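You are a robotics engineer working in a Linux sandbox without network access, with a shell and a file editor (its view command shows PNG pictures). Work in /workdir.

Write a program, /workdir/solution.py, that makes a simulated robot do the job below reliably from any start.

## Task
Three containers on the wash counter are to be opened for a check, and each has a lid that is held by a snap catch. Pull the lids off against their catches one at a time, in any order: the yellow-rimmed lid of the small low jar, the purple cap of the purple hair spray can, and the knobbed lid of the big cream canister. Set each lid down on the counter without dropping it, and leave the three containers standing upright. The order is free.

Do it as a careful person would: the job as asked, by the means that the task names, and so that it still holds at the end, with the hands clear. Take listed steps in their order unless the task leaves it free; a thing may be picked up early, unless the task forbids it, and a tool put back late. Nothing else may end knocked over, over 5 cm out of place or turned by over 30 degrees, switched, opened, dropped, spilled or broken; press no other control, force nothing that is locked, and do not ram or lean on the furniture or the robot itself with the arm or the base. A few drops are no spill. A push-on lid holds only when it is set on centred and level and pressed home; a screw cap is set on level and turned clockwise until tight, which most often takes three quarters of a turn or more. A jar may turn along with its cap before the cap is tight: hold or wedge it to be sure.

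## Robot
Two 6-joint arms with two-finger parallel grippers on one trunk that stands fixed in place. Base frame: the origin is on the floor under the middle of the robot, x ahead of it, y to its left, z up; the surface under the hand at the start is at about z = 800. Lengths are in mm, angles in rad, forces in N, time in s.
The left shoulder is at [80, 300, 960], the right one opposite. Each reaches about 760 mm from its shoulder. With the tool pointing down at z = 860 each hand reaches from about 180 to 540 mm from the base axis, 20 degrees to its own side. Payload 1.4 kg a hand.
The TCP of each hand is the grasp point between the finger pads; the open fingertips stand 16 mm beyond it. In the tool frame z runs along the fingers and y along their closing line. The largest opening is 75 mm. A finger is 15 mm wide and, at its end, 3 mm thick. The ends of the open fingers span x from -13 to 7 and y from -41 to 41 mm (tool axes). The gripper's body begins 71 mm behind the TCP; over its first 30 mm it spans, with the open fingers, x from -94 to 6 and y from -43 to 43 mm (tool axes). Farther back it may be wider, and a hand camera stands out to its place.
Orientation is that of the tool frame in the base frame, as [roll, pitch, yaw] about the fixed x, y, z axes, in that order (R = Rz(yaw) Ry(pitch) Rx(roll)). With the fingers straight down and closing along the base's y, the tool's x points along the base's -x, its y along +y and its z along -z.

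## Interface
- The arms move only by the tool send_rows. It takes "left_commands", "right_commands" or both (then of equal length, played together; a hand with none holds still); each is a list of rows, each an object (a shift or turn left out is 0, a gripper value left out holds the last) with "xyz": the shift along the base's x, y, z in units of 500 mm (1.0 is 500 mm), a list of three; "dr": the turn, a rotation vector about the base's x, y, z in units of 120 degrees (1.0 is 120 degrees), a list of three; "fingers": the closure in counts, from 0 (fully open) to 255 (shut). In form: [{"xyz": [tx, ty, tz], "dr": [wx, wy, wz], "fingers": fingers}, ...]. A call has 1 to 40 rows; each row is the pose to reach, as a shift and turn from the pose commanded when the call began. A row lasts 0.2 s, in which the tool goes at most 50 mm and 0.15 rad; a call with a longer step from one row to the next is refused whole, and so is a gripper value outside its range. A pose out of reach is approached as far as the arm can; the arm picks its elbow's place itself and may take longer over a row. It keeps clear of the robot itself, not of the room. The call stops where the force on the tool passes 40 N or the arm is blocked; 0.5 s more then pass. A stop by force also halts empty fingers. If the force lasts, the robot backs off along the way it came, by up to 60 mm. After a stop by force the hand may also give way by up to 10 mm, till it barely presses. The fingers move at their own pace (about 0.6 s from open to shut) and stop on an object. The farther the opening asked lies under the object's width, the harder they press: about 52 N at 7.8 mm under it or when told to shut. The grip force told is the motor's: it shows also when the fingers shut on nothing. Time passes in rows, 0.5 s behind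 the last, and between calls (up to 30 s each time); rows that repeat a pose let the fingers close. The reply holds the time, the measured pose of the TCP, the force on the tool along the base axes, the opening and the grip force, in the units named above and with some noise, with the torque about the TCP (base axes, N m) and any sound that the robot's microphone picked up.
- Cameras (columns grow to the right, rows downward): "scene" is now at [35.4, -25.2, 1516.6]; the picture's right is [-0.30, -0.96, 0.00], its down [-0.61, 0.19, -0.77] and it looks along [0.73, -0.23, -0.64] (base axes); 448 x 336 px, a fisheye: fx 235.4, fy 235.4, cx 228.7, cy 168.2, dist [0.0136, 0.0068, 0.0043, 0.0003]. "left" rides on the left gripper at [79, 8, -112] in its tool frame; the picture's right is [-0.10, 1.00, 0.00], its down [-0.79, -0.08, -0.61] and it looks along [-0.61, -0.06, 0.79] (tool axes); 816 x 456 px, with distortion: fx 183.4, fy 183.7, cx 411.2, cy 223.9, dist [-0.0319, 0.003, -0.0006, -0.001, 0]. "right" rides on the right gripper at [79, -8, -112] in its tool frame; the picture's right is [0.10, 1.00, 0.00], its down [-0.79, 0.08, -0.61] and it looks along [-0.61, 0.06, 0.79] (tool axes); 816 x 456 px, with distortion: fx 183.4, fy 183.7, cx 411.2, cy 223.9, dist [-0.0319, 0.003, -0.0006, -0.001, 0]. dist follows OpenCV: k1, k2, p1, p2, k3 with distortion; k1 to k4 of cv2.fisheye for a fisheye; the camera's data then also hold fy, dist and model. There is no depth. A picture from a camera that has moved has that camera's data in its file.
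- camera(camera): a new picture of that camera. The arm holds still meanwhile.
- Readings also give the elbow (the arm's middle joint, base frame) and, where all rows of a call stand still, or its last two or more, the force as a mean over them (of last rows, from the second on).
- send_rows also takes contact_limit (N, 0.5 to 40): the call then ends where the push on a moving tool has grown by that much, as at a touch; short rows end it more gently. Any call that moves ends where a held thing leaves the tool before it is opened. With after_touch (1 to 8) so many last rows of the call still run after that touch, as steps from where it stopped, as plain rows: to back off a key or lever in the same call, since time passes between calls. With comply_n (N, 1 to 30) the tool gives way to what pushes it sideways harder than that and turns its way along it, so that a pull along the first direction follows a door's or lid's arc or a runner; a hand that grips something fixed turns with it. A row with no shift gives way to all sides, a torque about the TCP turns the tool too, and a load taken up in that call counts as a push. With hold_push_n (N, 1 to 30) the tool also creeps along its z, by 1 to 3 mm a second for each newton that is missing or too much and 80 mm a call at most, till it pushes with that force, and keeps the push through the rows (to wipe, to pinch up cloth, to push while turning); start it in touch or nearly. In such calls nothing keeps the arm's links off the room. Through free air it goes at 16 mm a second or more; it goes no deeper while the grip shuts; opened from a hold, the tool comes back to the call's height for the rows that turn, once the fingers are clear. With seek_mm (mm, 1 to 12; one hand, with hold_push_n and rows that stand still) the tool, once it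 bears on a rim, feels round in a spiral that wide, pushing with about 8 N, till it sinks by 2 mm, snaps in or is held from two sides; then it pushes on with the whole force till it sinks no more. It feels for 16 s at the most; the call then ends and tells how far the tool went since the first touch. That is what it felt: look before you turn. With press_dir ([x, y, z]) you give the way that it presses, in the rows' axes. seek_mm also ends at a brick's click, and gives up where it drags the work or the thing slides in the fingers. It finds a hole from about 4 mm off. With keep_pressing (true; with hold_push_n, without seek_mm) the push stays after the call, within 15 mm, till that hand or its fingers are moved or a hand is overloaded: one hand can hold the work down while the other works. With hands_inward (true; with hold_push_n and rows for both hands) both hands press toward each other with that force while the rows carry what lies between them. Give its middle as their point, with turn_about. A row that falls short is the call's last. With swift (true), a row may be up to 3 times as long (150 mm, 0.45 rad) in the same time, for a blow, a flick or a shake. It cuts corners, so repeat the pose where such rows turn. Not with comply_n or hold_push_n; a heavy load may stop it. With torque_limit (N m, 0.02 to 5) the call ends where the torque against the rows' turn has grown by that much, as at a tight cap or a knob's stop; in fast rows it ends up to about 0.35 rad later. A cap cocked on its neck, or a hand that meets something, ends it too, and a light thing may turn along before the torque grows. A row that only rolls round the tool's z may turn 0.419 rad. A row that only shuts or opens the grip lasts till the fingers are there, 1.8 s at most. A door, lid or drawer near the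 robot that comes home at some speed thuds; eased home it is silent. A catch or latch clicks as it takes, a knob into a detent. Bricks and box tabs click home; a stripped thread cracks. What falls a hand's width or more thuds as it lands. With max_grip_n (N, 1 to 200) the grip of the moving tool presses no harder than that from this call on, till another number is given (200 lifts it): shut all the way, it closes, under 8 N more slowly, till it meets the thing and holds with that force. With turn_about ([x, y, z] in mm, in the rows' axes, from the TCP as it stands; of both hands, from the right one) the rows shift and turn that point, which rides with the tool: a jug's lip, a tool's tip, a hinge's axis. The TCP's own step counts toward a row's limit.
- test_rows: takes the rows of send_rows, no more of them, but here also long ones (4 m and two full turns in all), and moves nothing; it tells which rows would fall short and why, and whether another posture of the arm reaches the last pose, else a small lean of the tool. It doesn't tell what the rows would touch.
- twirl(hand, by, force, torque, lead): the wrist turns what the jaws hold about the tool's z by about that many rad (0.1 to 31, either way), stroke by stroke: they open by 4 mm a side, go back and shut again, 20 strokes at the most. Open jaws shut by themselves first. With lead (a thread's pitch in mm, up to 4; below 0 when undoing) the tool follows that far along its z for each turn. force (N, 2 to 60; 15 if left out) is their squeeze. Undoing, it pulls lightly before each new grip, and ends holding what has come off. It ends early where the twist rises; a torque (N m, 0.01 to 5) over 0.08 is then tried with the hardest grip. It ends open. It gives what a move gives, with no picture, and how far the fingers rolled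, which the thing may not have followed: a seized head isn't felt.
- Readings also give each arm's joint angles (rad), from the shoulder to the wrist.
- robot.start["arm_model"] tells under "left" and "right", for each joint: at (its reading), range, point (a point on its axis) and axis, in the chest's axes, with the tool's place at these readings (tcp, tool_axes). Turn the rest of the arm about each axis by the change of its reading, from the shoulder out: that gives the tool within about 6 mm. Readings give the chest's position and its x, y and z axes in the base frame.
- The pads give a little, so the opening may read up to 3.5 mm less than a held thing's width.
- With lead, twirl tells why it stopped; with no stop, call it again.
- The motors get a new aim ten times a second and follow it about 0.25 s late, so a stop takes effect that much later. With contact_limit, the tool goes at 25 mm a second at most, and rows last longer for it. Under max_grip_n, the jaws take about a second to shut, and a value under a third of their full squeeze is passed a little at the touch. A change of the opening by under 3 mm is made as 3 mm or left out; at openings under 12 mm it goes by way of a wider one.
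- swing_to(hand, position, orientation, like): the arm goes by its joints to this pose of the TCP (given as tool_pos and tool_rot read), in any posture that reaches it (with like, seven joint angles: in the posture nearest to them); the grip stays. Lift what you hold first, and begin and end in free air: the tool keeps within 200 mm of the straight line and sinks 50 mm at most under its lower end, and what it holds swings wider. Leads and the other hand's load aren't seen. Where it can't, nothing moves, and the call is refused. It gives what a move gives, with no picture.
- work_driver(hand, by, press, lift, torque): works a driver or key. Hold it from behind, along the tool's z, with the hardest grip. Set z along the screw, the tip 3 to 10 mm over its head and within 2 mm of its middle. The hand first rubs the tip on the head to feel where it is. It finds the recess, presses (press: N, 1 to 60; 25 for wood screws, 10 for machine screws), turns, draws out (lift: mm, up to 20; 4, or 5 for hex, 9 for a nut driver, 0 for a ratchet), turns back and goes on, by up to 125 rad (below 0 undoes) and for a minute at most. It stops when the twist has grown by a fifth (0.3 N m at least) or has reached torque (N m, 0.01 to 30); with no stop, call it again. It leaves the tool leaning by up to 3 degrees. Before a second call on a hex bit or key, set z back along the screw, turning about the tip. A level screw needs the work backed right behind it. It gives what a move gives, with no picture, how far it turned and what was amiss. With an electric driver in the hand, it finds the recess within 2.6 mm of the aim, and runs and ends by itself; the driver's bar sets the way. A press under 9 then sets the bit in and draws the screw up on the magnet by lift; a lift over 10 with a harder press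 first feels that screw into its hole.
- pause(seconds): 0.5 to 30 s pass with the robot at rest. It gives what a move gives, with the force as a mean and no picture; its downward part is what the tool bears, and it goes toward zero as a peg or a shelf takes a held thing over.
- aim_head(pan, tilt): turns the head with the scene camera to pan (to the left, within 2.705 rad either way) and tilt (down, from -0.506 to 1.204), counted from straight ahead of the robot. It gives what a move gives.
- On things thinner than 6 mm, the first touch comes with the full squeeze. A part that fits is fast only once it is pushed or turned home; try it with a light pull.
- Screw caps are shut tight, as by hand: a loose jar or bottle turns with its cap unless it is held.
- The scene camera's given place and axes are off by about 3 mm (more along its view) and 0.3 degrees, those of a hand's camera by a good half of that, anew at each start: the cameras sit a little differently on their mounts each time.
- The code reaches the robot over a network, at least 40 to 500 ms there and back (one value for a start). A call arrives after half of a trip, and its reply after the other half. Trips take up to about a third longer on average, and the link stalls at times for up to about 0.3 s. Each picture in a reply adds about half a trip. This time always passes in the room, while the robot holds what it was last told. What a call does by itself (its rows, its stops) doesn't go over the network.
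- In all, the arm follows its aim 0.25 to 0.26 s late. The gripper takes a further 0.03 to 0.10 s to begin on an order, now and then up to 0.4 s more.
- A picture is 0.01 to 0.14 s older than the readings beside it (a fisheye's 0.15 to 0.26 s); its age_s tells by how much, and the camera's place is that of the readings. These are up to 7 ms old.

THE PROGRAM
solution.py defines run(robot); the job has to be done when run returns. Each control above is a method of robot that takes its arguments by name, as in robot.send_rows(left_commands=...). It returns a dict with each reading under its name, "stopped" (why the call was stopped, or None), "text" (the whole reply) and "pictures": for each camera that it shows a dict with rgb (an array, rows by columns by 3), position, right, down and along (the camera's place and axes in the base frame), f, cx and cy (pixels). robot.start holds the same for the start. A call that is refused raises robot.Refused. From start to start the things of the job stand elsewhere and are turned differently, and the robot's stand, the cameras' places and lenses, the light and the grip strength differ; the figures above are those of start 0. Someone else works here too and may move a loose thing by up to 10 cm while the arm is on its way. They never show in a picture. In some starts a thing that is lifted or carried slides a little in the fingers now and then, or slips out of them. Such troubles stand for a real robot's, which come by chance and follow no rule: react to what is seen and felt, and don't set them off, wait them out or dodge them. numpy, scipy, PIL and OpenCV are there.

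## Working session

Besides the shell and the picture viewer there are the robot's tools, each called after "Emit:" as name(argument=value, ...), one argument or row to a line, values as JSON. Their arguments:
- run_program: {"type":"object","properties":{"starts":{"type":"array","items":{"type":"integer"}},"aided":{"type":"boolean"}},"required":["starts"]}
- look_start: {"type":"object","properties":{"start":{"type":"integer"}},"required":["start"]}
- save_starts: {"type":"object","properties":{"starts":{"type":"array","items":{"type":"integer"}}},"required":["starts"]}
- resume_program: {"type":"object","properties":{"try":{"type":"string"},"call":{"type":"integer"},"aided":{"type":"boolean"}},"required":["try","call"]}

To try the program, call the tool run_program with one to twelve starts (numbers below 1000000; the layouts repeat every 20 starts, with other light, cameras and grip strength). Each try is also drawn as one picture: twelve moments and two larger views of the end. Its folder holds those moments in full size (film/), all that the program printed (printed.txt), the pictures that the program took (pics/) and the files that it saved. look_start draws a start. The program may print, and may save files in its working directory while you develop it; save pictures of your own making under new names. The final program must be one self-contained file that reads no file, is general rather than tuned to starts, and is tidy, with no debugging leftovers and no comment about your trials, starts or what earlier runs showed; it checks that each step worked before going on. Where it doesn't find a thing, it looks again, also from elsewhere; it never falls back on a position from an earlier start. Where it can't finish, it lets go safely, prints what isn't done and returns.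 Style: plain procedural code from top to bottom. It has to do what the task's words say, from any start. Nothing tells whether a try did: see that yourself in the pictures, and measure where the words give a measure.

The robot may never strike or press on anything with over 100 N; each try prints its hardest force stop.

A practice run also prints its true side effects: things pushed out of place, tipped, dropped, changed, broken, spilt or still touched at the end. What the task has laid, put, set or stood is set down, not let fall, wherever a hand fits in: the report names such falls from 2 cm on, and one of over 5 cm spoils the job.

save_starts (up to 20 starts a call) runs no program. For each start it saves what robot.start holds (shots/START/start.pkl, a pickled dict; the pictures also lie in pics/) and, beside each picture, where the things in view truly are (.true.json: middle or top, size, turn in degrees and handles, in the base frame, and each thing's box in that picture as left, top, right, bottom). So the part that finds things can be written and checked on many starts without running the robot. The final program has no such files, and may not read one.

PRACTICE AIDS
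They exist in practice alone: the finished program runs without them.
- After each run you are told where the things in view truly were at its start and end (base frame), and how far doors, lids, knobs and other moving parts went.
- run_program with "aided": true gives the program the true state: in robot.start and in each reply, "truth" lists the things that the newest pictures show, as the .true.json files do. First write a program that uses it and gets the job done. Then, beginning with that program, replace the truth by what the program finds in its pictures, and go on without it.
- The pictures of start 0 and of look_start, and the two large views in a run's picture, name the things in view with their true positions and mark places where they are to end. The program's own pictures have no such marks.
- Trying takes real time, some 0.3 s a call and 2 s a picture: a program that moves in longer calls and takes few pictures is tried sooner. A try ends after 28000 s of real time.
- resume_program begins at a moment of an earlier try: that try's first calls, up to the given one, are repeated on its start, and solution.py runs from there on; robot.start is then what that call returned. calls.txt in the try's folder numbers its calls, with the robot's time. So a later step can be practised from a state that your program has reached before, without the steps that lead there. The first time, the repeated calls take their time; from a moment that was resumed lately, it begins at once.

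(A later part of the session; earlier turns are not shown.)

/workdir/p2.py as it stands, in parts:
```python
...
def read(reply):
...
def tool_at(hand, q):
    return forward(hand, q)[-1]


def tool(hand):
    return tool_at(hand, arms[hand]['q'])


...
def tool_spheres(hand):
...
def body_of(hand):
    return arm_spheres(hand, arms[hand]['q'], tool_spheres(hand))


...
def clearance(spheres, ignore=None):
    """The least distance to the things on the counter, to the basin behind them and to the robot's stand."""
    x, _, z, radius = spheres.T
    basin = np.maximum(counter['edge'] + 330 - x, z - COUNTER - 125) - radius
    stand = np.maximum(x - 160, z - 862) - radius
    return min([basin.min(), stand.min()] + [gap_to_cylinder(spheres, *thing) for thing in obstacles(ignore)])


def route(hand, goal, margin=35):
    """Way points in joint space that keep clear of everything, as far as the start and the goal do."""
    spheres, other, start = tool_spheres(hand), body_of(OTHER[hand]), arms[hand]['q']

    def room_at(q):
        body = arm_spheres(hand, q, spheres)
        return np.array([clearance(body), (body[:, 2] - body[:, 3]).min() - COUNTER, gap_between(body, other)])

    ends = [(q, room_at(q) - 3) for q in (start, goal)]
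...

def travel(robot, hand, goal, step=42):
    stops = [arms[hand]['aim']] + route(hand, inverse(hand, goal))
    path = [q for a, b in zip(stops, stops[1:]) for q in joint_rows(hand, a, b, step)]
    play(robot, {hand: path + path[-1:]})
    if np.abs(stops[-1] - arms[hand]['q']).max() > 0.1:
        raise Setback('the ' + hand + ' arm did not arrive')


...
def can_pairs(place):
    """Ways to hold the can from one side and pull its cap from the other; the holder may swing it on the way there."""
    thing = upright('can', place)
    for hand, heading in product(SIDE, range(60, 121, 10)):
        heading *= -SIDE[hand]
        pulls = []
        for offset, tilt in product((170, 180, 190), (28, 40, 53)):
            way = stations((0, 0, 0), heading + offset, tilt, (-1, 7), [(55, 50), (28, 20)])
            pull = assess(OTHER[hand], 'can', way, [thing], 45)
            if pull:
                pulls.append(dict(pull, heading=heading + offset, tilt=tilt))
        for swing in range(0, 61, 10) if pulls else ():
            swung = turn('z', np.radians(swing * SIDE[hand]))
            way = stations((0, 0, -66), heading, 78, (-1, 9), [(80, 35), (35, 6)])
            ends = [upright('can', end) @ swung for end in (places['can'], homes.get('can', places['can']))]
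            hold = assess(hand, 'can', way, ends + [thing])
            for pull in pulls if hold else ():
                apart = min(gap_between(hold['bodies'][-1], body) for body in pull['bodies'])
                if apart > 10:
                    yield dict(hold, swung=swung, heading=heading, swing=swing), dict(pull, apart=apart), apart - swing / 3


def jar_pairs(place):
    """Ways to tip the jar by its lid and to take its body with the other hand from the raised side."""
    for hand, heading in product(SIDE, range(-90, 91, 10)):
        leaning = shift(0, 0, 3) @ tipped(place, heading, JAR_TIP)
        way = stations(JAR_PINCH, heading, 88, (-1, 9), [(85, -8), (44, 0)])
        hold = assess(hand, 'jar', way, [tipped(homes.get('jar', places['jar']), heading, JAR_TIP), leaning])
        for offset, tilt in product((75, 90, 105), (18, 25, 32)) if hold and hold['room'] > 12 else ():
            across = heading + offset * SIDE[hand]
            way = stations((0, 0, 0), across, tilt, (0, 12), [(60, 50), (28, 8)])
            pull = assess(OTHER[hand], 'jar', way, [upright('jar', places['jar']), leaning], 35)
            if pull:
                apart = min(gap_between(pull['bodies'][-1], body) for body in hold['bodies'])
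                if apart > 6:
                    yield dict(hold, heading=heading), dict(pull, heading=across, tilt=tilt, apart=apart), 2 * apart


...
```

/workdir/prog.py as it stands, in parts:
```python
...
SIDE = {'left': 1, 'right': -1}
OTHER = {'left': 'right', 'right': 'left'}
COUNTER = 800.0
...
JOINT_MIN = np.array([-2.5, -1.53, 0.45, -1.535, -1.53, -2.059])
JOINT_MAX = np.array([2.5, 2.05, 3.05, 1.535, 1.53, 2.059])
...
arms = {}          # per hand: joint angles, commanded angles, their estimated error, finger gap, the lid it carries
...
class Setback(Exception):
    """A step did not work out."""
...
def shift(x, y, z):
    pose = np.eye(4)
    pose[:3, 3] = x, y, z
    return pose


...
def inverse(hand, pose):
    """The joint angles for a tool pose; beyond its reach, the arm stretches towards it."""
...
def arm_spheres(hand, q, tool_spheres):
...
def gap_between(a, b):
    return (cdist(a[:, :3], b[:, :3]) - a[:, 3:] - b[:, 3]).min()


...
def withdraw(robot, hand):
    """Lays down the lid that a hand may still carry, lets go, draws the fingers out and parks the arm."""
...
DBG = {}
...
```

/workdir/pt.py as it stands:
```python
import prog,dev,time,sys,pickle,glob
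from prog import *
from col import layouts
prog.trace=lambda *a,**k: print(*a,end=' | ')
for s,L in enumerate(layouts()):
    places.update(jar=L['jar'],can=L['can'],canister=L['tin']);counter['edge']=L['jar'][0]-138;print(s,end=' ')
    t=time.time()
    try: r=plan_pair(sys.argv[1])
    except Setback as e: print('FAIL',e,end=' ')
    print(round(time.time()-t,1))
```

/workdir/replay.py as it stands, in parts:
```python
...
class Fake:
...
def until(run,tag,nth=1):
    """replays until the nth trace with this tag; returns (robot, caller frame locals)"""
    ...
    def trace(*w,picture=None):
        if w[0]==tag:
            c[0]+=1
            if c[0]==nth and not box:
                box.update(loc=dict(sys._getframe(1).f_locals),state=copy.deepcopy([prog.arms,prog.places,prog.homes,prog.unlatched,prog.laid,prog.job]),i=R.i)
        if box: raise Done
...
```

```bash
cd /workdir; cat p3.py
```

```text
# --------------------------------------------------------------- the steps

def picture_from(robot, view):
    """A picture from the head at a pan angle, or from a hand that is raised over the counter for it."""
    if view in SIDE:
        travel(robot, view, grasp((420, 200 * SIDE[view], 1110), -30 * SIDE[view], 42, (0, 0)))
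        picture = robot.camera(camera=view)['pictures'][view]
        travel(robot, view, parked(view))
        return picture
    if view:
        read(robot.aim_head(pan=view, tilt=HEAD_TILT))
    picture = robot.camera(camera='scene')['pictures']['scene']
    if view:
        read(robot.aim_head(pan=0, tilt=HEAD_TILT))
    return picture


def find_lid(robot, name):
    """The pose of a lid on its container or on the counter. It is looked for from one view after another."""
    shape = SHAPES[name]
    ranges = [(shape['depth'], 2 * shape['radius'] - 5, 1000)]
    if name not in laid:
        ranges.insert(0, (shape['height'], 0, shape['radius']))
    for view in (0, 0.6, -0.6, 'left', 'right'):
        picture = picture_from(robot, view)
        if view == 0:
            map_counter(picture)
        if name in survey(picture, SHAPES if view == 0 else [name]):
            return upright(name, places[name])
        for height, nearest, farthest in ranges if name in unlatched else ():
            place, score = search(picture, LIDS[name], COUNTER + height, places[name], nearest, farthest)
            trace('lid', name, view, height, place, round(float(score), 2), laid.get(name))
            if score > 0.35:
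                return shift(*place, COUNTER + height)
    raise Setback('the lid of the ' + name + ' is nowhere to be seen')


def close_in(robot, hand, shape, thing, way, doubt=(5, 5, 2, 0.015, 0.015)):
    """Brings an open hand to its hold on a thing, looking at each station. Returns the thing's pose."""
    travel(robot, hand, thing @ way[0])
    for moved, distance in survey(picture_from(robot, 0)).items():
        trace('moved', moved, round(distance))
        if distance > 15:
            raise Setback('the ' + moved + ' has been moved')
    for station, within in zip(way[1:], (3, 1.5)):
        thing = look(robot, hand, shape, thing, doubt)
        if thing is None:
            raise Setback('the ' + hand + ' camera does not find the lid')
        slide(robot, hand, thing @ station)
        left = settle(robot, hand, thing @ station, within)
        trace('settled', hand, round(left, 1))
        if left > 6:
            raise Setback('something is in the way of the ' + hand + ' hand')
    return thing


def take(robot, hand, width):
    job['held'] = job['name']
    grip(robot, hand, 0)
    trace('take', hand, arms[hand]['gap'], picture='take')
    if not holds(hand, width):
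        raise Setback(f"the {hand} fingers closed to {arms[hand]['gap']:.0f} mm instead of {width} mm")


def touch_down(robot, hand, pose):
    """Lowers what the hand holds until the counter stops it; `pose` is where that is expected."""
    slide(robot, hand, shift(0, 0, 14) @ pose, step=14)
    heights = [tool(hand)[2, 3]]
    for above in range(8, -44, -4):
        steer(robot, hand, inverse(hand, shift(0, 0, above) @ pose), step=6)
        heights.append(tool(hand)[2, 3])
        trace('down', above, round(heights[-1] - pose[2, 3], 1))
        if len(heights) > 3 and heights[-4] - heights[-1] < 3.5:
            trace('landed', picture='landed')
            return
    raise Setback('no counter under the ' + hand + ' hand')


def carry(robot, hand, pose, lift=22):
    """Takes a held container low over the counter to where the tool has `pose`, and sets it down."""
    if np.abs(inverse(hand, pose) - arms[hand]['q']).max() > 0.06:
        slide(robot, hand, shift(0, 0, lift) @ tool(hand))
        trace('lifted', picture='lifted')
        slide(robot, hand, shift(0, 0, lift) @ pose)
        trace('carried', picture='carried')
        touch_down(robot, hand, pose)


def pull_off(robot, name, lid, puller, holder=None):
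    """Pulls at a lid and then rocks it a little until its catch lets go, while the holder pulls the other way."""
    axis, edge, taken = lid[:3, 2], apply(lid, (0, 0, -SHAPES[name]['depth'])), tool(puller)
    rocked = shift(*edge) @ spin(0.01 * np.cross(taken[:3, 1], axis)) @ shift(*-edge) @ taken
    rock = {puller: (inverse(puller, rocked) - arms[puller]['q']) / 0.01, holder: 0}
    hands = [hand for hand in (puller, holder) if hand]
    rest = {hand: arms[hand]['aim'] for hand in hands}
    lead = {hand: lead_for(hand, axis if hand == puller else -axis, edge) for hand in hands}
    most = {hand: 55 / np.linalg.norm(jacobian(hand)[:3] @ lead[hand]) for hand in hands}
    for force in range(1, 15):
        if name in unlatched or (tool(puller) - taken)[:3, 3] @ axis > 15:
            break
        sway = (-1) ** force * np.clip(0.025 * (force - 3), 0, 0.15)
        aims = {hand: rest[hand] + min(force, most[hand]) * lead[hand] + sway * rock[hand] for hand in hands}
        play(robot, {hand: list(np.linspace(arms[hand]['aim'], aims[hand], 6))[1:] + [aims[hand]] for hand in hands})
        trace('pull', force, 'rise', round((tool(puller) - taken)[:3, 3] @ axis, 1), picture='pull')
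    if name in unlatched:
        slide(robot, puller, shift(*(SHAPES[name]['depth'] + 20) * axis) @ taken, step=12)
    rise = (tool(puller) - taken)[:3, 3] @ axis
    trace('off', round(rise, 1), picture='off')
    if name not in unlatched or rise < SHAPES[name]['depth'] + 4:
        play(robot, {hand: list(np.linspace(arms[hand]['aim'], rest[hand], 12)) for hand in hands})
        raise Setback('the lid of the ' + name + ' did not come off')
    arms[puller]['load'] = name, np.linalg.inv(taken) @ lid
    if holder:
        steer(robot, holder, rest[holder])


def lay_down(robot, hand, keep_clear=()):
    name = arms[hand]['load'][0]
    survey(picture_from(robot, 0))
    spot, pose = plan_spot(hand, keep_clear)
    trace('spot', spot)
    travel(robot, hand, shift(0, 0, 45) @ pose, step=30)
    trace('above')
    touch_down(robot, hand, pose)
    if not holds(hand, SHAPES[name]['lid_width']):
        raise Setback('the lid of the ' + name + ' has slipped from the fingers')
    laid[name], arms[hand]['load'] = spot, None
    withdraw(robot, hand)


def withdraw(robot, hand):
    """Lays down the lid that a hand may still carry, lets go, draws the fingers out and parks the arm."""
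    load = arms[hand]['load']
    if load and holds(hand, SHAPES[load[0]]['lid_width']):
        return lay_down(robot, hand)
    arms[hand]['load'] = None
    if np.linalg.norm(difference(tool(hand), parked(hand))[0]) > 40:
        ease_off(robot, hand)
        grip(robot, hand, 75)
        slide(robot, hand, tool(hand) @ shift(0, 0, -70))
        travel(robot, hand, parked(hand))


def swept(hand, pose):
    """Circles (x, y, radius) on the counter that a hand passes low over on its way to a pose and away from it."""
    ends = arms[hand]['q'], inverse(hand, pose), inverse(hand, pose @ shift(0, 0, -70))
    postures = np.vstack([np.linspace(a, b, 5) for a, b in zip(ends, ends[1:])])
    spheres = np.vstack([arm_spheres(hand, q, hand_spheres(hand, 75)) for q in postures])
    return low_parts(spheres) + [(*tool_at(hand, q)[:2, 3], 45) for q in postures]


def lift_lid(robot, name, lid):
    """Takes with one hand the lid of the heavy canister, or a lid that has come to lie loose, and lays it down."""
    pull = plan_lift(name, lid)
    doubt = (6, 6, 4, 0.08, 0.08) if name in unlatched else (5, 5, 2, 0.015, 0.015)
    lid = close_in(robot, pull['hand'], LIDS[name], lid, pull['way'], doubt)
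    take(robot, pull['hand'], SHAPES[name]['lid_width'])
    pull_off(robot, name, lid, pull['hand'])
    lay_down(robot, pull['hand'])


def open_can(robot):
    hold, pull, place = plan_pair('can')
    holder, puller, shape = hold['hand'], pull['hand'], SHAPES['can']
    can = close_in(robot, holder, shape, upright('can', places['can']) @ hold['swung'], hold['way'])
    take(robot, holder, shape['body_width'])
    held = np.linalg.inv(tool(holder)) @ can
    home = shift(*(homes.setdefault('can', places['can']) - places['can']), 0) @ tool(holder)
    try:
        carry(robot, holder, upright('can', place) @ np.linalg.inv(held))
        places['can'] = (tool(holder) @ held)[:2, 3]
        cap = close_in(robot, puller, shape, upright('can', places['can']), pull['way'])
        take(robot, puller, shape['lid_width'])
        pull_off(robot, 'can', cap, puller, holder)
        lay_down(robot, puller, swept(holder, home))
    finally:
        withdraw(robot, puller)
        if holds(holder, shape['body_width']):
            carry(robot, holder, home)
            del homes['can']
        places['can'] = (tool(holder) @ held)[:2, 3]
        withdraw(robot, holder)


def stand_jar_up(robot, hand, heading, held):
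    """Sets the tipped jar on its edge at its place and lets it swing upright in a light grip."""
    leaning = tipped(homes['jar'], heading, JAR_TIP)
    carry(robot, hand, leaning @ np.linalg.inv(held), 18)
    trace('home', picture='home')
    grip(robot, hand, 0, force=4)
    start = tool(hand)
    for angle in (25, 15, 5, 0):
        sunk = apply(tipped(homes['jar'], heading, angle), JAR_PINCH) - apply(leaning, JAR_PINCH)
        slide(robot, hand, shift(*sunk) @ start)
        trace('right', angle, picture='right')
    places['jar'] = homes.pop('jar')


def open_jar(robot):
    hold, pull, place = plan_pair('jar')
    holder, puller, shape = hold['hand'], pull['hand'], SHAPES['jar']
    lid = close_in(robot, puller, shape, upright('jar', places['jar']), pull['way'])
    take(robot, puller, shape['lid_width'])
    held = np.linalg.inv(tool(puller)) @ lid
    home = shift(*(homes.setdefault('jar', places['jar']) - places['jar']), 0) @ tool(puller)
    leaning = shift(0, 0, 3) @ tipped(place, hold['heading'], JAR_TIP) @ np.linalg.inv(held)
    try:
        slide(robot, puller, shift(0, 0, 14) @ tool(puller))
        slide(robot, puller, shift(0, 0, 10) @ leaning)
        settle(robot, puller, leaning, 2.5)
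        places['jar'] = place
        trace('tipped', picture='tipped')
        jar = close_in(robot, holder, shape, tool(puller) @ held, hold['way'], doubt=(4, 4, 4, 0.03, 0.03))
        take(robot, holder, shape['body_width'])
        in_holder = np.linalg.inv(tool(holder)) @ jar
        pull_off(robot, 'jar', tool(puller) @ held, puller, holder)
    except Setback:
        withdraw(robot, holder)
        if 'jar' in unlatched:
            arms[puller]['load'] = 'jar', held
        elif holds(puller, shape['lid_width']):
            carry(robot, puller, home)
            places['jar'] = homes.pop('jar')
        raise
    try:
        lay_down(robot, puller, swept(holder, tipped(homes['jar'], hold['heading'], JAR_TIP) @ np.linalg.inv(in_holder)))
    finally:
        withdraw(robot, puller)
        if holds(holder, shape['body_width']):
            stand_jar_up(robot, holder, hold['heading'], in_holder)
        withdraw(robot, holder)


def clear_hands(robot):
    """Brings both hands back empty after a setback, and forgets what was learnt about the joints' errors."""
    for _, hand in product(range(3), SIDE):
        try:
            withdraw(robot, hand)
        except (Setback, robot.Refused) as trouble:
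            print('Withdrawing the', hand, 'hand:', trouble)
            trace('SETBACK2', trouble, picture='setback')
    for arm in arms.values():
        arm.update(q=arm['q'] - arm['error'], aim=arm['aim'] - arm['error'], error=np.zeros(6),
                   doubt=np.diag(JOINT_DOUBT ** 2))


def work_on(robot, name):
    """Does the next thing that a container needs. Returns whether its lid has been seen lying on the counter."""
    job.update(name=name, held=None)
    lid = find_lid(robot, name)
    if name in laid:
        laid[name] = lid[:2, 3]
        return True
    later = {'jar', 'can'} & set(places) - unlatched - {name}
    job['reserved'] = [circle for other in later for circle in working_space(other)]
    if name == 'can' and on_container(name, lid):
        open_can(robot)
    elif name == 'jar' and name not in unlatched:
        open_jar(robot)
    else:
        lift_lid(robot, name, lid)
    return False


def run(robot):
    read(robot.start)
    read(robot.aim_head(pan=0, tilt=HEAD_TILT))
    picture = picture_from(robot, 0)
    map_counter(picture)
    survey(picture)
    try:
        for hand in SIDE:
            slide(robot, hand, shift(-20, 0, 100) @ tool(hand), step=40)
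            travel(robot, hand, parked(hand))
    except (Setback, robot.Refused) as trouble:
        print('Raising the hands:', trouble)
        clear_hands(robot)

    done = set()
    for _, name, _ in product(range(2), SHAPES, range(4)):
        try:
            if name not in done and work_on(robot, name):
                done.add(name)
        except (Setback, robot.Refused) as trouble:
            print('Working on the ' + name + ':', trouble)
            trace('SETBACK', trouble, picture='setback')
            clear_hands(robot)

    for name in SHAPES:
        if name in done:
            print('The lid of the', name, 'is off and lies on the counter.')
        elif name in laid:
            print('Not confirmed: the lid of the', name, 'was laid down, but was not seen there afterwards.')
        elif name in unlatched:
            print('Not done: the lid of the', name, 'is loose, but has not been laid down.')
        else:
            print('Not done: the', name, 'is still closed.')
        if name in homes:
            print('Not done: the', name, 'has not been put back in its place.')


DBG = {}


def trace(*words, picture=None):
    pass
```

```bash
cd /workdir; cat sol_dev.py; echo ------; cat dev.py; echo ------; cat t1.py; echo -----; cat replay.py; echo ----; cat faults.json; cat tv.sh
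```

```text
import sys,traceback
sys.path.insert(0,'/workdir')
import importlib,prog,dev
def run(robot):
    importlib.reload(prog);importlib.reload(dev);dev.harness(robot,prog)
------
import sys,pickle,numpy as np
np.set_printoptions(precision=1,suppress=True,linewidth=170)
class Spy:
    def __init__(s,robot):
        s.out=None;s.robot=robot;s.start=robot.start;s.Refused=robot.Refused;s.log=[('start',{},robot.start)];s.last=robot.start;s.truth=robot.start.get('truth')
    def __getattr__(s,name):
        f=getattr(s.robot,name)
        def call(**kw):
            r=f(**kw)
            if 'left_tool_pos' in r: s.last=r
            if r.get('truth') and r.get('pictures'): s.truth=r['truth']
            s.log.append((name,kw,r))
            extra=s.extra(r)
            if name not in('camera','test_rows') and (extra or r.get('stopped')): print('   #',len(s.log)-1,r.get('t'),name,[e[:150] for e in extra],file=getattr(s,'out',None))
            return r
        return call
    def extra(s,r):
        return [l for l in r['text'].split('\n') if l.strip() and not l.startswith(('t:','left_','right_','chest','head pan','left joints','right joints'))]
    def show(s,h,tag=''):
        r=s.last
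        print(f'[{len(s.log)-1}]',tag,h,np.array(r[h+'_tool_pos']),np.degrees(r[h+'_tool_rot']),'F',np.array(r[h+'_force']),'gap',r[h+'_finger_gap'],r[h+'_grip_force'])
    def things(s,T=None):
        out={}
        for t in T or s.truth:
            n={'body butter jar':'jar','hair spray can':'can','canister':'tin'}.get(t['name'])
            if t['name']=='lid': n='knob' if 'handles' in t else 'rim' if max(t['size'])>60 else 'cap'
            if n: out[n]=t
        return out
    def tr(s,*names):
        T=s.things();print('      truth',*[f"{n} {np.array(T[n]['centre'])} {T[n]['tilt']}°" for n in names if n in T])
    def save(s): pickle.dump(s.log,open('log.pkl','wb'))
def harness(robot,prog,order=None):
    import traceback,cv2,vt_draw
    spy=Spy(robot);lines=open('trace.txt','w');aided=bool(robot.start.get('truth'))
    import os,json
    start=os.getcwd().split('start')[-1].split('/')[0];count={}
    faults=[tuple(f) for f in json.load(open('/workdir/faults.json')).get(start,[])]
    print('cwd',os.getcwd(),faults,file=lines)
    if ('blind',) in faults:
        real=prog.picture_from
        def blind(robot,view):
            p=dict(real(robot,view))
            if view not in prog.SIDE and prog.job['name'] and view!=0 or view==0 and sys._getframe(1).f_code.co_name=='find_lid':
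                p['rgb']=np.repeat(p['rgb'].mean(2,keepdims=True),3,2).astype(np.uint8)
            return p
        prog.picture_from=blind
    def trace(*w,picture=None):
        extra=''
        if isinstance(picture,str):
            if aided:
                spy.camera(camera='scene');T=spy.things()
                extra=' ~ '+' '.join(f"{n} {np.array(T[n]['centre']).astype(int).tolist()} {T[n]['tilt']}°" for n in T if n in spy.focus)
        elif picture is not None:
            cv2.imwrite(f'fit_{len(spy.log)-1:03d}.png',vt_draw.draw(picture,prog.DBG['fit'])[...,::-1])
        if w[0]=='plan jar': spy.focus=('jar','rim')
        if w[0]=='plan can': spy.focus=('can','cap')
        if w[0]=='look' and w[2]=='canister': spy.focus=('tin','knob')
        print(f'[{len(spy.log)-1}]',*w,extra,file=lines,flush=True)
        key=(prog.job['name'],w[0]);count[key]=count.get(key,0)+1
        if key+(count[key],) in faults:
            want=prog.SHAPES[key[0]]['lid_width' if w[0] in('off','above','tipped') else 'body_width']
            hands=[h for h in prog.SIDE if prog.holds(h,want)]
            hand=max(hands,key=lambda h:prog.tool(h)[2,3]) if w[0]=='off' else hands[0]
            print('      FAULT',key,hand,file=lines)
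            prog.grip(spy,hand,75)
            if w[0]=='off' and key[0] in prog.unlatched: prog.arms[hand]['load']=None
            raise prog.Setback('injected slip')
    spy.focus=();spy.out=lines;prog.trace=trace
    try: prog.run(spy)
    except Exception: print(traceback.format_exc()[-200:]);print(traceback.format_exc(),file=lines)
    finally: spy.save();lines.close()
------
from replay import *
from prog import *
import time
R,loc=until('025_start4325','spot')
hand=loc['hand'];pose=shift(0,0,45)@loc['pose'];print(loc['spot'],places,tool(hand)[:3,3])
goal=inverse(hand,pose);start=arms[hand]['q'];print(np.degrees(start),np.degrees(goal))
spheres,other=tool_spheres(hand),body_of(OTHER[hand])
def room_at(q):
    body=arm_spheres(hand,q,spheres)
    return np.array([(body[:,2]-body[:,3]).min()-COUNTER,gap_between(body,other)]+[gap_to_cylinder(body,*t) for t in obstacles()]+[clearance(body)])
for s in (0,.02,.05,.1,.2,.4,.6,.8,.9,.95,1): print(s,room_at(start+s*(goal-start)))
for z in (10,20,40,80,120): print('up',z,room_at(inverse(hand,shift(0,0,z)@tool(hand))),np.abs(inverse(hand,shift(0,0,z)@tool(hand))-start).max().round(2), room_at(inverse(hand,shift(0,0,z)@pose)))
t=time.time()
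try: print(route(hand,goal))
except Setback as e: print(e)
print(time.time()-t)
-----
import pickle,numpy as np,prog
np.set_printoptions(precision=1,suppress=True,linewidth=170)
class Done(Exception): pass
class Fake:
    class Refused(Exception): pass
    def __init__(s,run,upto): s.L=pickle.load(open(f'runs/{run}/log.pkl','rb'));s.i=0;s.start=s.L[0][2];s.upto=upto
    def __getattr__(s,n):
        def call(**kw):
            s.i+=1
            assert s.L[s.i][0]==n,(s.i,n,s.L[s.i][0])
            return s.L[s.i][2]
        return call
def until(run,tag,nth=1):
    """replays until the nth trace with this tag; returns (robot, caller frame locals)"""
    import sys,copy
    R=Fake(run,0);c=[0];box={}
    def trace(*w,picture=None):
        if w[0]==tag:
            c[0]+=1
            if c[0]==nth and not box:
                box.update(loc=dict(sys._getframe(1).f_locals),state=copy.deepcopy([prog.arms,prog.places,prog.homes,prog.unlatched,prog.laid,prog.job]),i=R.i)
        if box: raise Done
    prog.trace=trace
    try: prog.run(R)
    except (Done,AssertionError): pass
    for d,v in zip([prog.arms,prog.places,prog.homes,prog.unlatched,prog.laid,prog.job],box['state']): d.clear();d.update(v)
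    prog.trace=lambda *a,**k:None;R.i=box['i']
    return R,box['loc']
----
{"1017":[["jar","above",1],["can","carried",2],["canister","off",1]],
 "1001":[["jar","tipped",1],["can","off",1],["canister","above",1]],
 "1004":[["jar","carried",1],["can","above",1]],
 "1005":[["jar","off",1],["can","carried",1]],
 "1003":[["blind"]]}
# tv.sh run [pattern]
grep -v -e survey -e '^  File' -e '^    *[a-z~^]' -e Traceback -e '^$' -e '\] down' runs/$1/trace.txt | grep -E "${2:-.}" | cut -c1-${3:-150}
```

```bash
cd /workdir; cp p1.py bak/p1_c5.py; cp p2.py bak/p2_c5.py; cp p3.py bak/p3_c5.py
python - <<'E'
import re
s=open('p2.py').read()
a=s.index('def route(');b=s.index('def travel(')
s=s[:a]+'''def route(hand, goal):
    """Way points in joint space that keep clear of everything, as far as the start and the goal do."""
    spheres, other, start = tool_spheres(hand), body_of(OTHER[hand]), arms[hand]['q']

    def room_at(q):
        body = arm_spheres(hand, q, spheres)
        return np.array([clearance(body), (body[:, 2] - body[:, 3]).min() - COUNTER, gap_between(body, other)])

    ends = [(q, room_at(q) - 3) for q in (start, goal)]

    def is_clear(a, b, margin):
        for q in np.linspace(a, b, int(np.abs(b - a).max() / 0.03) + 2):
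            needed = np.min([room + 60 * np.abs(q - end).max() for end, room in ends], axis=0)
            if np.any(room_at(q) < np.minimum(needed, margin)):
                return False
        return True

    if is_clear(start, goal, 35):
        return [goal]
    random = np.random.default_rng(0)
    trees = [[[start]], [[goal]]]
    for attempt in range(1500):
        margin, via = np.interp(attempt, (300, 900), (35, 8)), start + random.random() * (goal - start)
        if attempt % 2:
            via += random.normal(0, 0.15 + attempt / 1000, 6)
        else:
            above = shift(*random.normal((0, 0, 90), 45))
            via = inverse(hand, above @ tool_at(hand, (start, via, goal)[attempt % 3]))
        via = np.clip(via, JOINT_MIN + 0.1, JOINT_MAX - 0.1)
        if room_at(via).min() < margin:
            continue
        links = []
        for tree in trees:
            nearest = min(tree, key=lambda path: np.linalg.norm(path[-1] - via))
            link = next((path for path in (tree[0], nearest) if is_clear(path[-1], via, margin)), None)
            if link:
                links.append(link)
                tree.append(link + [via])
        if len(links) == 2:
            trace('route', attempt, len(links[0]) + len(links[1]) - 1)
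            return links[0][1:] + [via] + links[1][::-1]
    raise Setback('no free way for the ' + hand + ' arm')


'''+s[b:]
open('p2.py','w').write(s)
E
cat p1.py p2.py p3.py > prog.py
cat > t1.py <<'E'
from replay import *
from prog import *
import time
R,loc=until('025_start4325','spot')
hand=loc['hand'];pose=shift(0,0,45)@loc['pose'];print(loc['spot'],places,tool(hand)[:3,3])
goal=inverse(hand,pose);start=arms[hand]['q']
prog.trace=print
t=time.time()
try: print([tool_at(hand,q)[:3,3] for q in route(hand,goal)])
except Setback as e: print(e)
print(time.time()-t)
E
git stash list 2>/dev/null; python t1.py
```

```text
[510. 460.] {'jar': array([430.,  -3.]), 'can': array([496.4, 196.8]), 'canister': array([559., -94.])} [442.5  50.2 888.8]
route 577 1
[array([ 401.6,  365.8, 1356.6]), array([504.5, 457.9, 861.8])]
3.3088572025299072
```

```bash
cd /workdir; cat >> t1.py <<'E'
spheres,other=tool_spheres(hand),body_of(OTHER[hand])
def room_at(q):
    body=arm_spheres(hand,q,spheres)
    return np.array([clearance(body),(body[:,2]-body[:,3]).min()-COUNTER,gap_between(body,other)])
print(hand,tool(hand)[:3,:3].round(2),tool(OTHER[hand])[:3].round(2))
for d in [(0,0,90),(-40,0,90),(0,40,90),(-40,40,90),(40,40,90),(0,60,60),(-60,60,30)]:
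    q=inverse(hand,shift(*d)@tool(hand))
    print(d,np.abs(q-start).max().round(2),[room_at(start+s*(q-start))[[0,2]].round().tolist() for s in (0,.2,.4,.6,.8,1)])
E
python t1.py
```

```text
[510. 460.] {'jar': array([430.,  -3.]), 'can': array([496.4, 196.8]), 'canister': array([559., -94.])} [442.5  50.2 888.8]
route 577 1
[array([ 401.6,  365.8, 1356.6]), array([504.5, 457.9, 861.8])]
3.347649574279785
left [[-1.   0.   0.2]
 [-0.1  0.8 -0.5]
 [-0.2 -0.6 -0.8]] [[ -0.2  -0.9   0.3 430.4]
 [ -0.6   0.3   0.7  -0.2]
 [ -0.8   0.   -0.6 828.9]]
(0, 0, 90) 0.33 [[28.0, 19.0], [35.0, 14.0], [38.0, 11.0], [46.0, 13.0], [50.0, 22.0], [50.0, 36.0]]
(-40, 0, 90) 0.26 [[28.0, 19.0], [35.0, 12.0], [38.0, -0.0], [48.0, 4.0], [50.0, 15.0], [50.0, 28.0]]
(0, 40, 90) 0.36 [[28.0, 19.0], [27.0, 21.0], [23.0, 23.0], [25.0, 32.0], [29.0, 45.0], [35.0, 61.0]]
(-40, 40, 90) 0.29 [[28.0, 19.0], [26.0, 17.0], [24.0, 14.0], [27.0, 21.0], [37.0, 35.0], [49.0, 51.0]]
(40, 40, 90) 0.45 [[28.0, 19.0], [29.0, 19.0], [25.0, 22.0], [26.0, 34.0], [28.0, 51.0], [31.0, 70.0]]
(0, 60, 60) 0.26 [[28.0, 19.0], [23.0, 26.0], [11.0, 31.0], [7.0, 39.0], [2.0, 49.0], [4.0, 60.0]]
(-60, 60, 30) 0.3 [[28.0, 19.0], [20.0, 18.0], [8.0, 19.0], [2.0, 24.0], [6.0, 34.0], [14.0, 45.0]]
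```

```bash
cd /workdir; python - <<'E'
s=open('p2.py').read()
a=s.index('def route(');b=s.index('def travel(')
s=s[:a]+'''def route(hand, goal):
    """Way points in joint space that keep clear of everything, as far as the start and the goal do.

    The longer the search takes, the smaller the share of that room that it asks for.
    """
    spheres, other, start = tool_spheres(hand), body_of(OTHER[hand]), arms[hand]['q']

    def room_at(q):
        body = arm_spheres(hand, q, spheres)
        return np.array([clearance(body), (body[:, 2] - body[:, 3]).min() - COUNTER, gap_between(body, other)])

    ends = [(q, room_at(q) - 3) for q in (start, goal)]

    def is_clear(a, b, share):
        for q in np.linspace(a, b, int(np.abs(b - a).max() / 0.03) + 2):
            needed = np.min([room + 60 * np.abs(q - end).max() for end, room in ends], axis=0)
            if np.any(room_at(q) < np.minimum(needed, share * np.minimum(needed, 35))):
                return False
        return True

    if is_clear(start, goal, 1):
        return [goal]
    random = np.random.default_rng(0)
    trees = [[[start]], [[goal]]]
    for attempt in range(1500):
        share, via = np.clip(1.2 * 0.997 ** attempt, 0.25, 1), start + random.random() * (goal - start)
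        if attempt % 2:
            via += random.normal(0, 0.15 + attempt / 2000, 6)
        else:
            above = shift(*random.normal((0, 0, 90), 45))
            via = inverse(hand, above @ tool_at(hand, (start, via, goal)[attempt % 3]))
        via = np.clip(via, JOINT_MIN + 0.1, JOINT_MAX - 0.1)
        if room_at(via).min() < 35 * share:
            continue
        links = []
        for tree in trees:
            nearest = min(tree, key=lambda path: np.linalg.norm(path[-1] - via))
            link = next((path for path in (tree[0], nearest) if is_clear(path[-1], via, share)), None)
            if link:
                links.append(link)
                tree.append(link + [via])
        if len(links) == 2:
            trace('route', attempt, len(links[0]) + len(links[1]) - 1)
            return links[0][1:] + [via] + links[1][::-1]
    raise Setback('no free way for the ' + hand + ' arm')


'''+s[b:]
open('p2.py','w').write(s)
E
cat p1.py p2.py p3.py > prog.py; python t1.py | head -4; python pt.py jar | cut -c1-150; python pt.py can | cut -c1-150
```

```text
[510. 460.] {'jar': array([430.,  -3.]), 'can': array([496.4, 196.8]), 'canister': array([559., -94.])} [442.5  50.2 888.8]
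route 145 3
[array([ 521.9,  112.7, 1010.5]), array([ 538.7,   76.7, 1004.7]), array([ 480.3,  154.1, 1172.3]), array([504.5, 457.9, 861.8])]
0.720306396484375
0 plan jar right 70 None aside [-25. -50.] pull -20 25 apart 12 room 41 34 | 3.5
1 plan jar left -60 None aside [-50.  50.] pull 30 25 apart 12 room 50 29 | 1.2
2 plan jar right 50 None aside [0. 0.] pull -40 25 apart 12 room 50 50 | 0.3
3 plan jar right 50 None aside [0. 0.] pull -40 25 apart 12 room 50 50 | 0.3
4 plan jar left -50 None aside [-50.  50.] pull 40 25 apart 12 room 26 31 | 3.7
5 plan jar right 40 None aside [-25. -50.] pull -35 25 apart 10 room 50 31 | 3.8
6 plan jar right 60 None aside [0. 0.] pull -30 32 apart 9 room 50 50 | 0.2
7 plan jar left -60 None aside [-50.  50.] pull 30 25 apart 12 room 50 29 | 2.1
8 plan jar left -50 None aside [-50.  50.] pull 40 25 apart 12 room 50 32 | 4.7
9 plan jar right 50 None aside [0. 0.] pull -40 25 apart 12 room 50 50 | 0.4
10 plan jar right 70 None aside [-25. -50.] pull -20 25 apart 12 room 41 33 | 3.9
11 plan jar right 70 None aside [-25. -25.] pull -35 32 apart 7 room 28 30 | 1.2
12 plan jar right 60 None aside [-25. -25.] pull -30 25 apart 12 room 47 27 | 2.2
13 plan jar right 60 None aside [0. 0.] pull -30 25 apart 12 room 50 49 | 0.2
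14 plan jar left -70 None aside [-50.  50.] pull 35 18 apart 10 room 42 38 | 3.0
15 plan jar right 60 None aside [-25. -50.] pull -15 25 apart 10 room 50 30 | 2.2
16 plan jar right 50 None aside [0. 0.] pull -40 25 apart 12 room 50 50 | 0.3
17 plan jar right 70 None aside [0. 0.] pull -20 25 apart 12 room 43 38 | 0.2
18 plan jar left -50 None aside [-50.  50.] pull 40 25 apart 12 room 40 32 | 2.6
19 plan jar left -50 None aside [-50.  50.] pull 40 25 apart 12 room 34 32 | 4.1
0 plan can left -80 0 aside [  0. -25.] pull 90 53 apart 16 room 50 50 | 0.8
1 plan can left -90 10 aside [-75. -50.] pull 80 53 apart 16 room 50 50 | 1.2
2 plan can right 100 0 aside [0. 0.] pull 280 53 apart 21 room 35 50 | 0.1
3 plan can right 110 50 aside [-25. -25.] pull 290 53 apart 21 room 32 50 | 0.3
4 plan can left -80 0 aside [0. 0.] pull 100 40 apart 20 room 50 50 | 0.4
5 plan can left -80 10 aside [-50. -75.] pull 90 53 apart 16 room 48 43 | 3.5
6 plan can right 100 20 aside [-50. -25.] pull 280 53 apart 21 room 29 50 | 0.4
7 plan can left -90 10 aside [-75. -25.] pull 80 53 apart 16 room 50 50 | 0.9
8 plan can left -90 0 aside [0. 0.] pull 80 53 apart 16 room 28 35 | 0.1
9 plan can right 100 0 aside [0. 0.] pull 290 53 apart 16 room 48 50 | 0.1
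10 plan can left -90 10 aside [-25. -25.] pull 90 53 apart 21 room 31 38 | 1.0
11 plan can left -90 0 aside [0. 0.] pull 80 53 apart 16 room 49 50 | 0.1
12 plan can left -80 0 aside [0. 0.] pull 100 53 apart 21 room 50 50 | 0.4
13 plan can right 100 40 aside [-75.  50.] pull 290 53 apart 16 room 32 50 | 2.2
14 plan can left -80 0 aside [0. 0.] pull 100 40 apart 20 room 50 50 | 0.4
15 plan can left -90 10 aside [-25. -25.] pull 80 53 apart 16 room 50 50 | 0.8
16 plan can right 100 10 aside [  0. -25.] pull 290 53 apart 16 room 46 50 | 0.2
17 plan can left -80 10 aside [-100. -100.] pull 90 53 apart 16 room 50 50 | 3.7
18 plan can left -90 0 aside [0. 0.] pull 90 40 apart 20 room 50 50 | 0.4
19 plan can left -80 0 aside [0. 0.] pull 90 53 apart 16 room 50 41 | 0.3
```

```bash
cd /workdir; python - <<'E'
s=open('p3.py').read()
s=s.replace('''def swept(hand, pose):''','''def clear_hand(robot, hand):
    for _ in range(3):
        try:
            return withdraw(robot, hand)
        except (Setback, robot.Refused) as trouble:
            print('Withdrawing the', hand, 'hand:', trouble)
            trace('SETBACK2', trouble, picture='setback')


def swept(hand, pose):''')
s=s.replace('''    finally:
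        withdraw(robot, puller)
''','''    finally:
        clear_hand(robot, puller)
''')
s=s.replace('''    except Setback:
        withdraw(robot, holder)
''','''    except Setback:
        clear_hand(robot, holder)
''')
s=s.replace('''    for _, hand in product(range(3), SIDE):
        try:
            withdraw(robot, hand)
        except (Setback, robot.Refused) as trouble:
            print('Withdrawing the', hand, 'hand:', trouble)
            trace('SETBACK2', trouble, picture='setback')
''','''    for hand in ('left', 'right', 'left'):
        clear_hand(robot, hand)
''')
open('p3.py','w').write(s)
E
cat > build.py <<'E'
"""prog.py -> final.py without the tracing"""
import re,ast,sys
s=open('prog.py').read()
s=s[:s.index("\n\nDBG = {}")]
s=''.join(l for l in s.splitlines(True) if not re.match(r'\s*(trace\(|DBG\[)',l))
for a,b in [("dict(pull, heading=heading + offset, tilt=tilt)","pull"),
 ("dict(hold, swung=swung, heading=heading, swing=swing), dict(pull, apart=apart)","dict(hold, swung=swung), pull"),
 ("dict(pull, heading=across, tilt=tilt, apart=apart)","pull")]:
    assert a in s,a
    s=s.replace(a,b)
assert 'trace' not in s and 'DBG' not in s
open('final.py','w').write(s)
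t=ast.parse(s)
loads=[n.id for n in ast.walk(t) if isinstance(n,ast.Name) and isinstance(n.ctx,ast.Load)]
for n in t.body:
    if isinstance(n,ast.FunctionDef):
        if n.name not in loads and n.name!='run': print('unused',n.name)
        L={m.id for m in ast.walk(n) if isinstance(m,ast.Name) and isinstance(m.ctx,ast.Load)}
        for m in ast.walk(n):
            if isinstance(m,ast.Name) and isinstance(m.ctx,ast.Store) and m.id not in L and m.id!='_': print('unused local',n.name,m.id)
            if isinstance(m,ast.arg) and m.arg not in L: print('unused arg',n.name,m.arg)
    else:
        for m in ast.walk(n):
            if isinstance(m,ast.Name) and isinstance(m.ctx,ast.Store) and m.id not in loads: print('unused',m.id)
            if isinstance(m,ast.alias) and (m.asname or m.name) not in loads: print('unused import',m.name)
for i,l in enumerate(s.splitlines(),1):
    if len(l)>120: print('long',i,len(l))
print(len(s.splitlines()),'lines')
E
cat p1.py p2.py p3.py > prog.py; python build.py; cp final.py solution.py
```

```text
unused local arm_spheres swing
long 756 124
long 990 121
1058 lines
```

Emit:
run_program(
  starts=[4325],
)

```text
start 4325: the program ran to its end; ended at 240 s after 144 calls; force stops 0; side effects: none; picture: runs/026_start4325/film.png
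truly, at the start (base frame, mm): body butter jar middle [450.0, 50.0, 825.0], turned -90.0 degrees; hair spray can middle [496.0, 202.0, 877.0], turned 69.0 degrees; canister middle [557.0, -92.0, 869.0], turned -91.0 degrees; lid middle [496.0, 202.0, 944.0], turned 69.0 degrees; lid middle [450.0, 50.0, 848.0], turned -90.0 degrees; lid middle [554.0, -90.0, 945.0], turned -91.0 degrees; top right vanity drawer middle [550.0, -404.0, 678.0], slid to 0.0 (shut 0.0, open 465.0); top left vanity drawer middle [550.0, 510.0, 678.0], slid to 0.0 (shut 0.0, open 465.0); second right vanity drawer middle [550.0, -404.0, 547.0], slid to 0.0 (shut 0.0, open 465.0); cleaning cloth middle [785.0, -332.0, 815.0], its own corners [[728.0, -324.0, 822.0], [812.0, -346.0, 834.0], [846.0, -263.0, 804.0], [765.0, -257.0, 813.0]], 41% lying open; towel middle [697.0, 35.0, 841.0], its own corners [[591.0, 217.0, 806.0], [584.0, -142.0, 814.0], [806.0, -145.0, 834.0], [806.0, 220.0, 832.0]], 45% lying open; second left vanity drawer middle [550.0, 510.0, 547.0], slid to 0.0 (shut 0.0, open 465.0)
truly, at the end (base frame, mm): body butter jar middle [448.0, 60.0, 825.0], turned -96.0 degrees; hair spray can middle [497.0, 201.0, 877.0], turned 69.0 degrees; canister middle [556.0, -92.0, 870.0], turned -91.0 degrees; lid middle [495.0, 463.0, 805.0], turned -65.0 degrees; lid middle [367.0, 104.0, 821.0], turned 22.0 degrees; lid middle [419.0, -110.0, 822.0], turned -83.0 degrees; top right vanity drawer middle [550.0, -404.0, 678.0], slid to 0.0 (shut 0.0, open 465.0); top left vanity drawer middle [550.0, 510.0, 678.0], slid to 0.0 (shut 0.0, open 465.0)
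truly, parts that move: top right vanity drawer slides from 0 (shut) to 465 (open) mm: 0 at the start, 0 to 0 on the way, 0 at the end; top left vanity drawer slides from 0 (shut) to 465 (open) mm: 0 at the start, 0 to 0 on the way, 0 at the end; second right vanity drawer slides from 0 (shut) to 465 (open) mm: 0 at the start, 0 to 0 on the way, 0 at the end; second left vanity drawer slides from 0 (shut) to 465 (open) mm: 0 at the start, 0 to 0 on the way, 0 at the end; third left vanity drawer slides from 0 (shut) to 465 (open) mm: 0 at the start, 0 to 0 on the way, 0 at the end; pop-up plug slides from 0 (shut) to 11 (open) mm: -0 at the start, -0 to -0 on the way, -0 at the end
The lid of the jar is off and lies on the counter.
The lid of the can is off and lies on the counter.
The lid of the canister is off and lies on the counter.
```

View /workdir/runs/026_start4325/film.png

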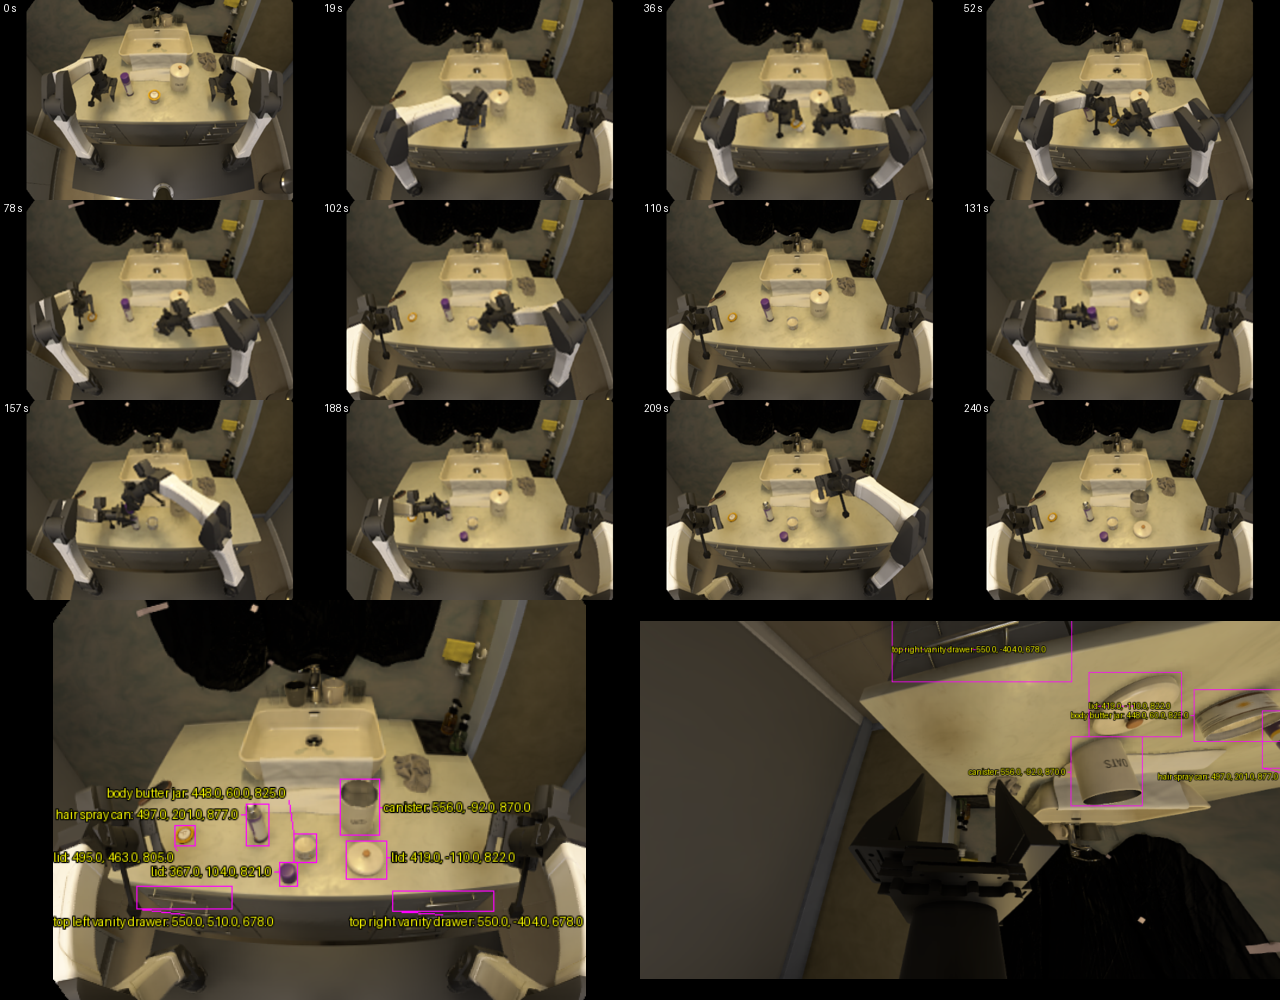

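```bash
cd /workdir; cp final.py bak/final_v1.py; cp sol_dev.py solution.py; ls runs/026_start4325; ls runs | tail -3
```

```text
calls.txt
film
film.png
pics
printed.txt
solution.py
025_start4323
025_start4325
026_start4325
```

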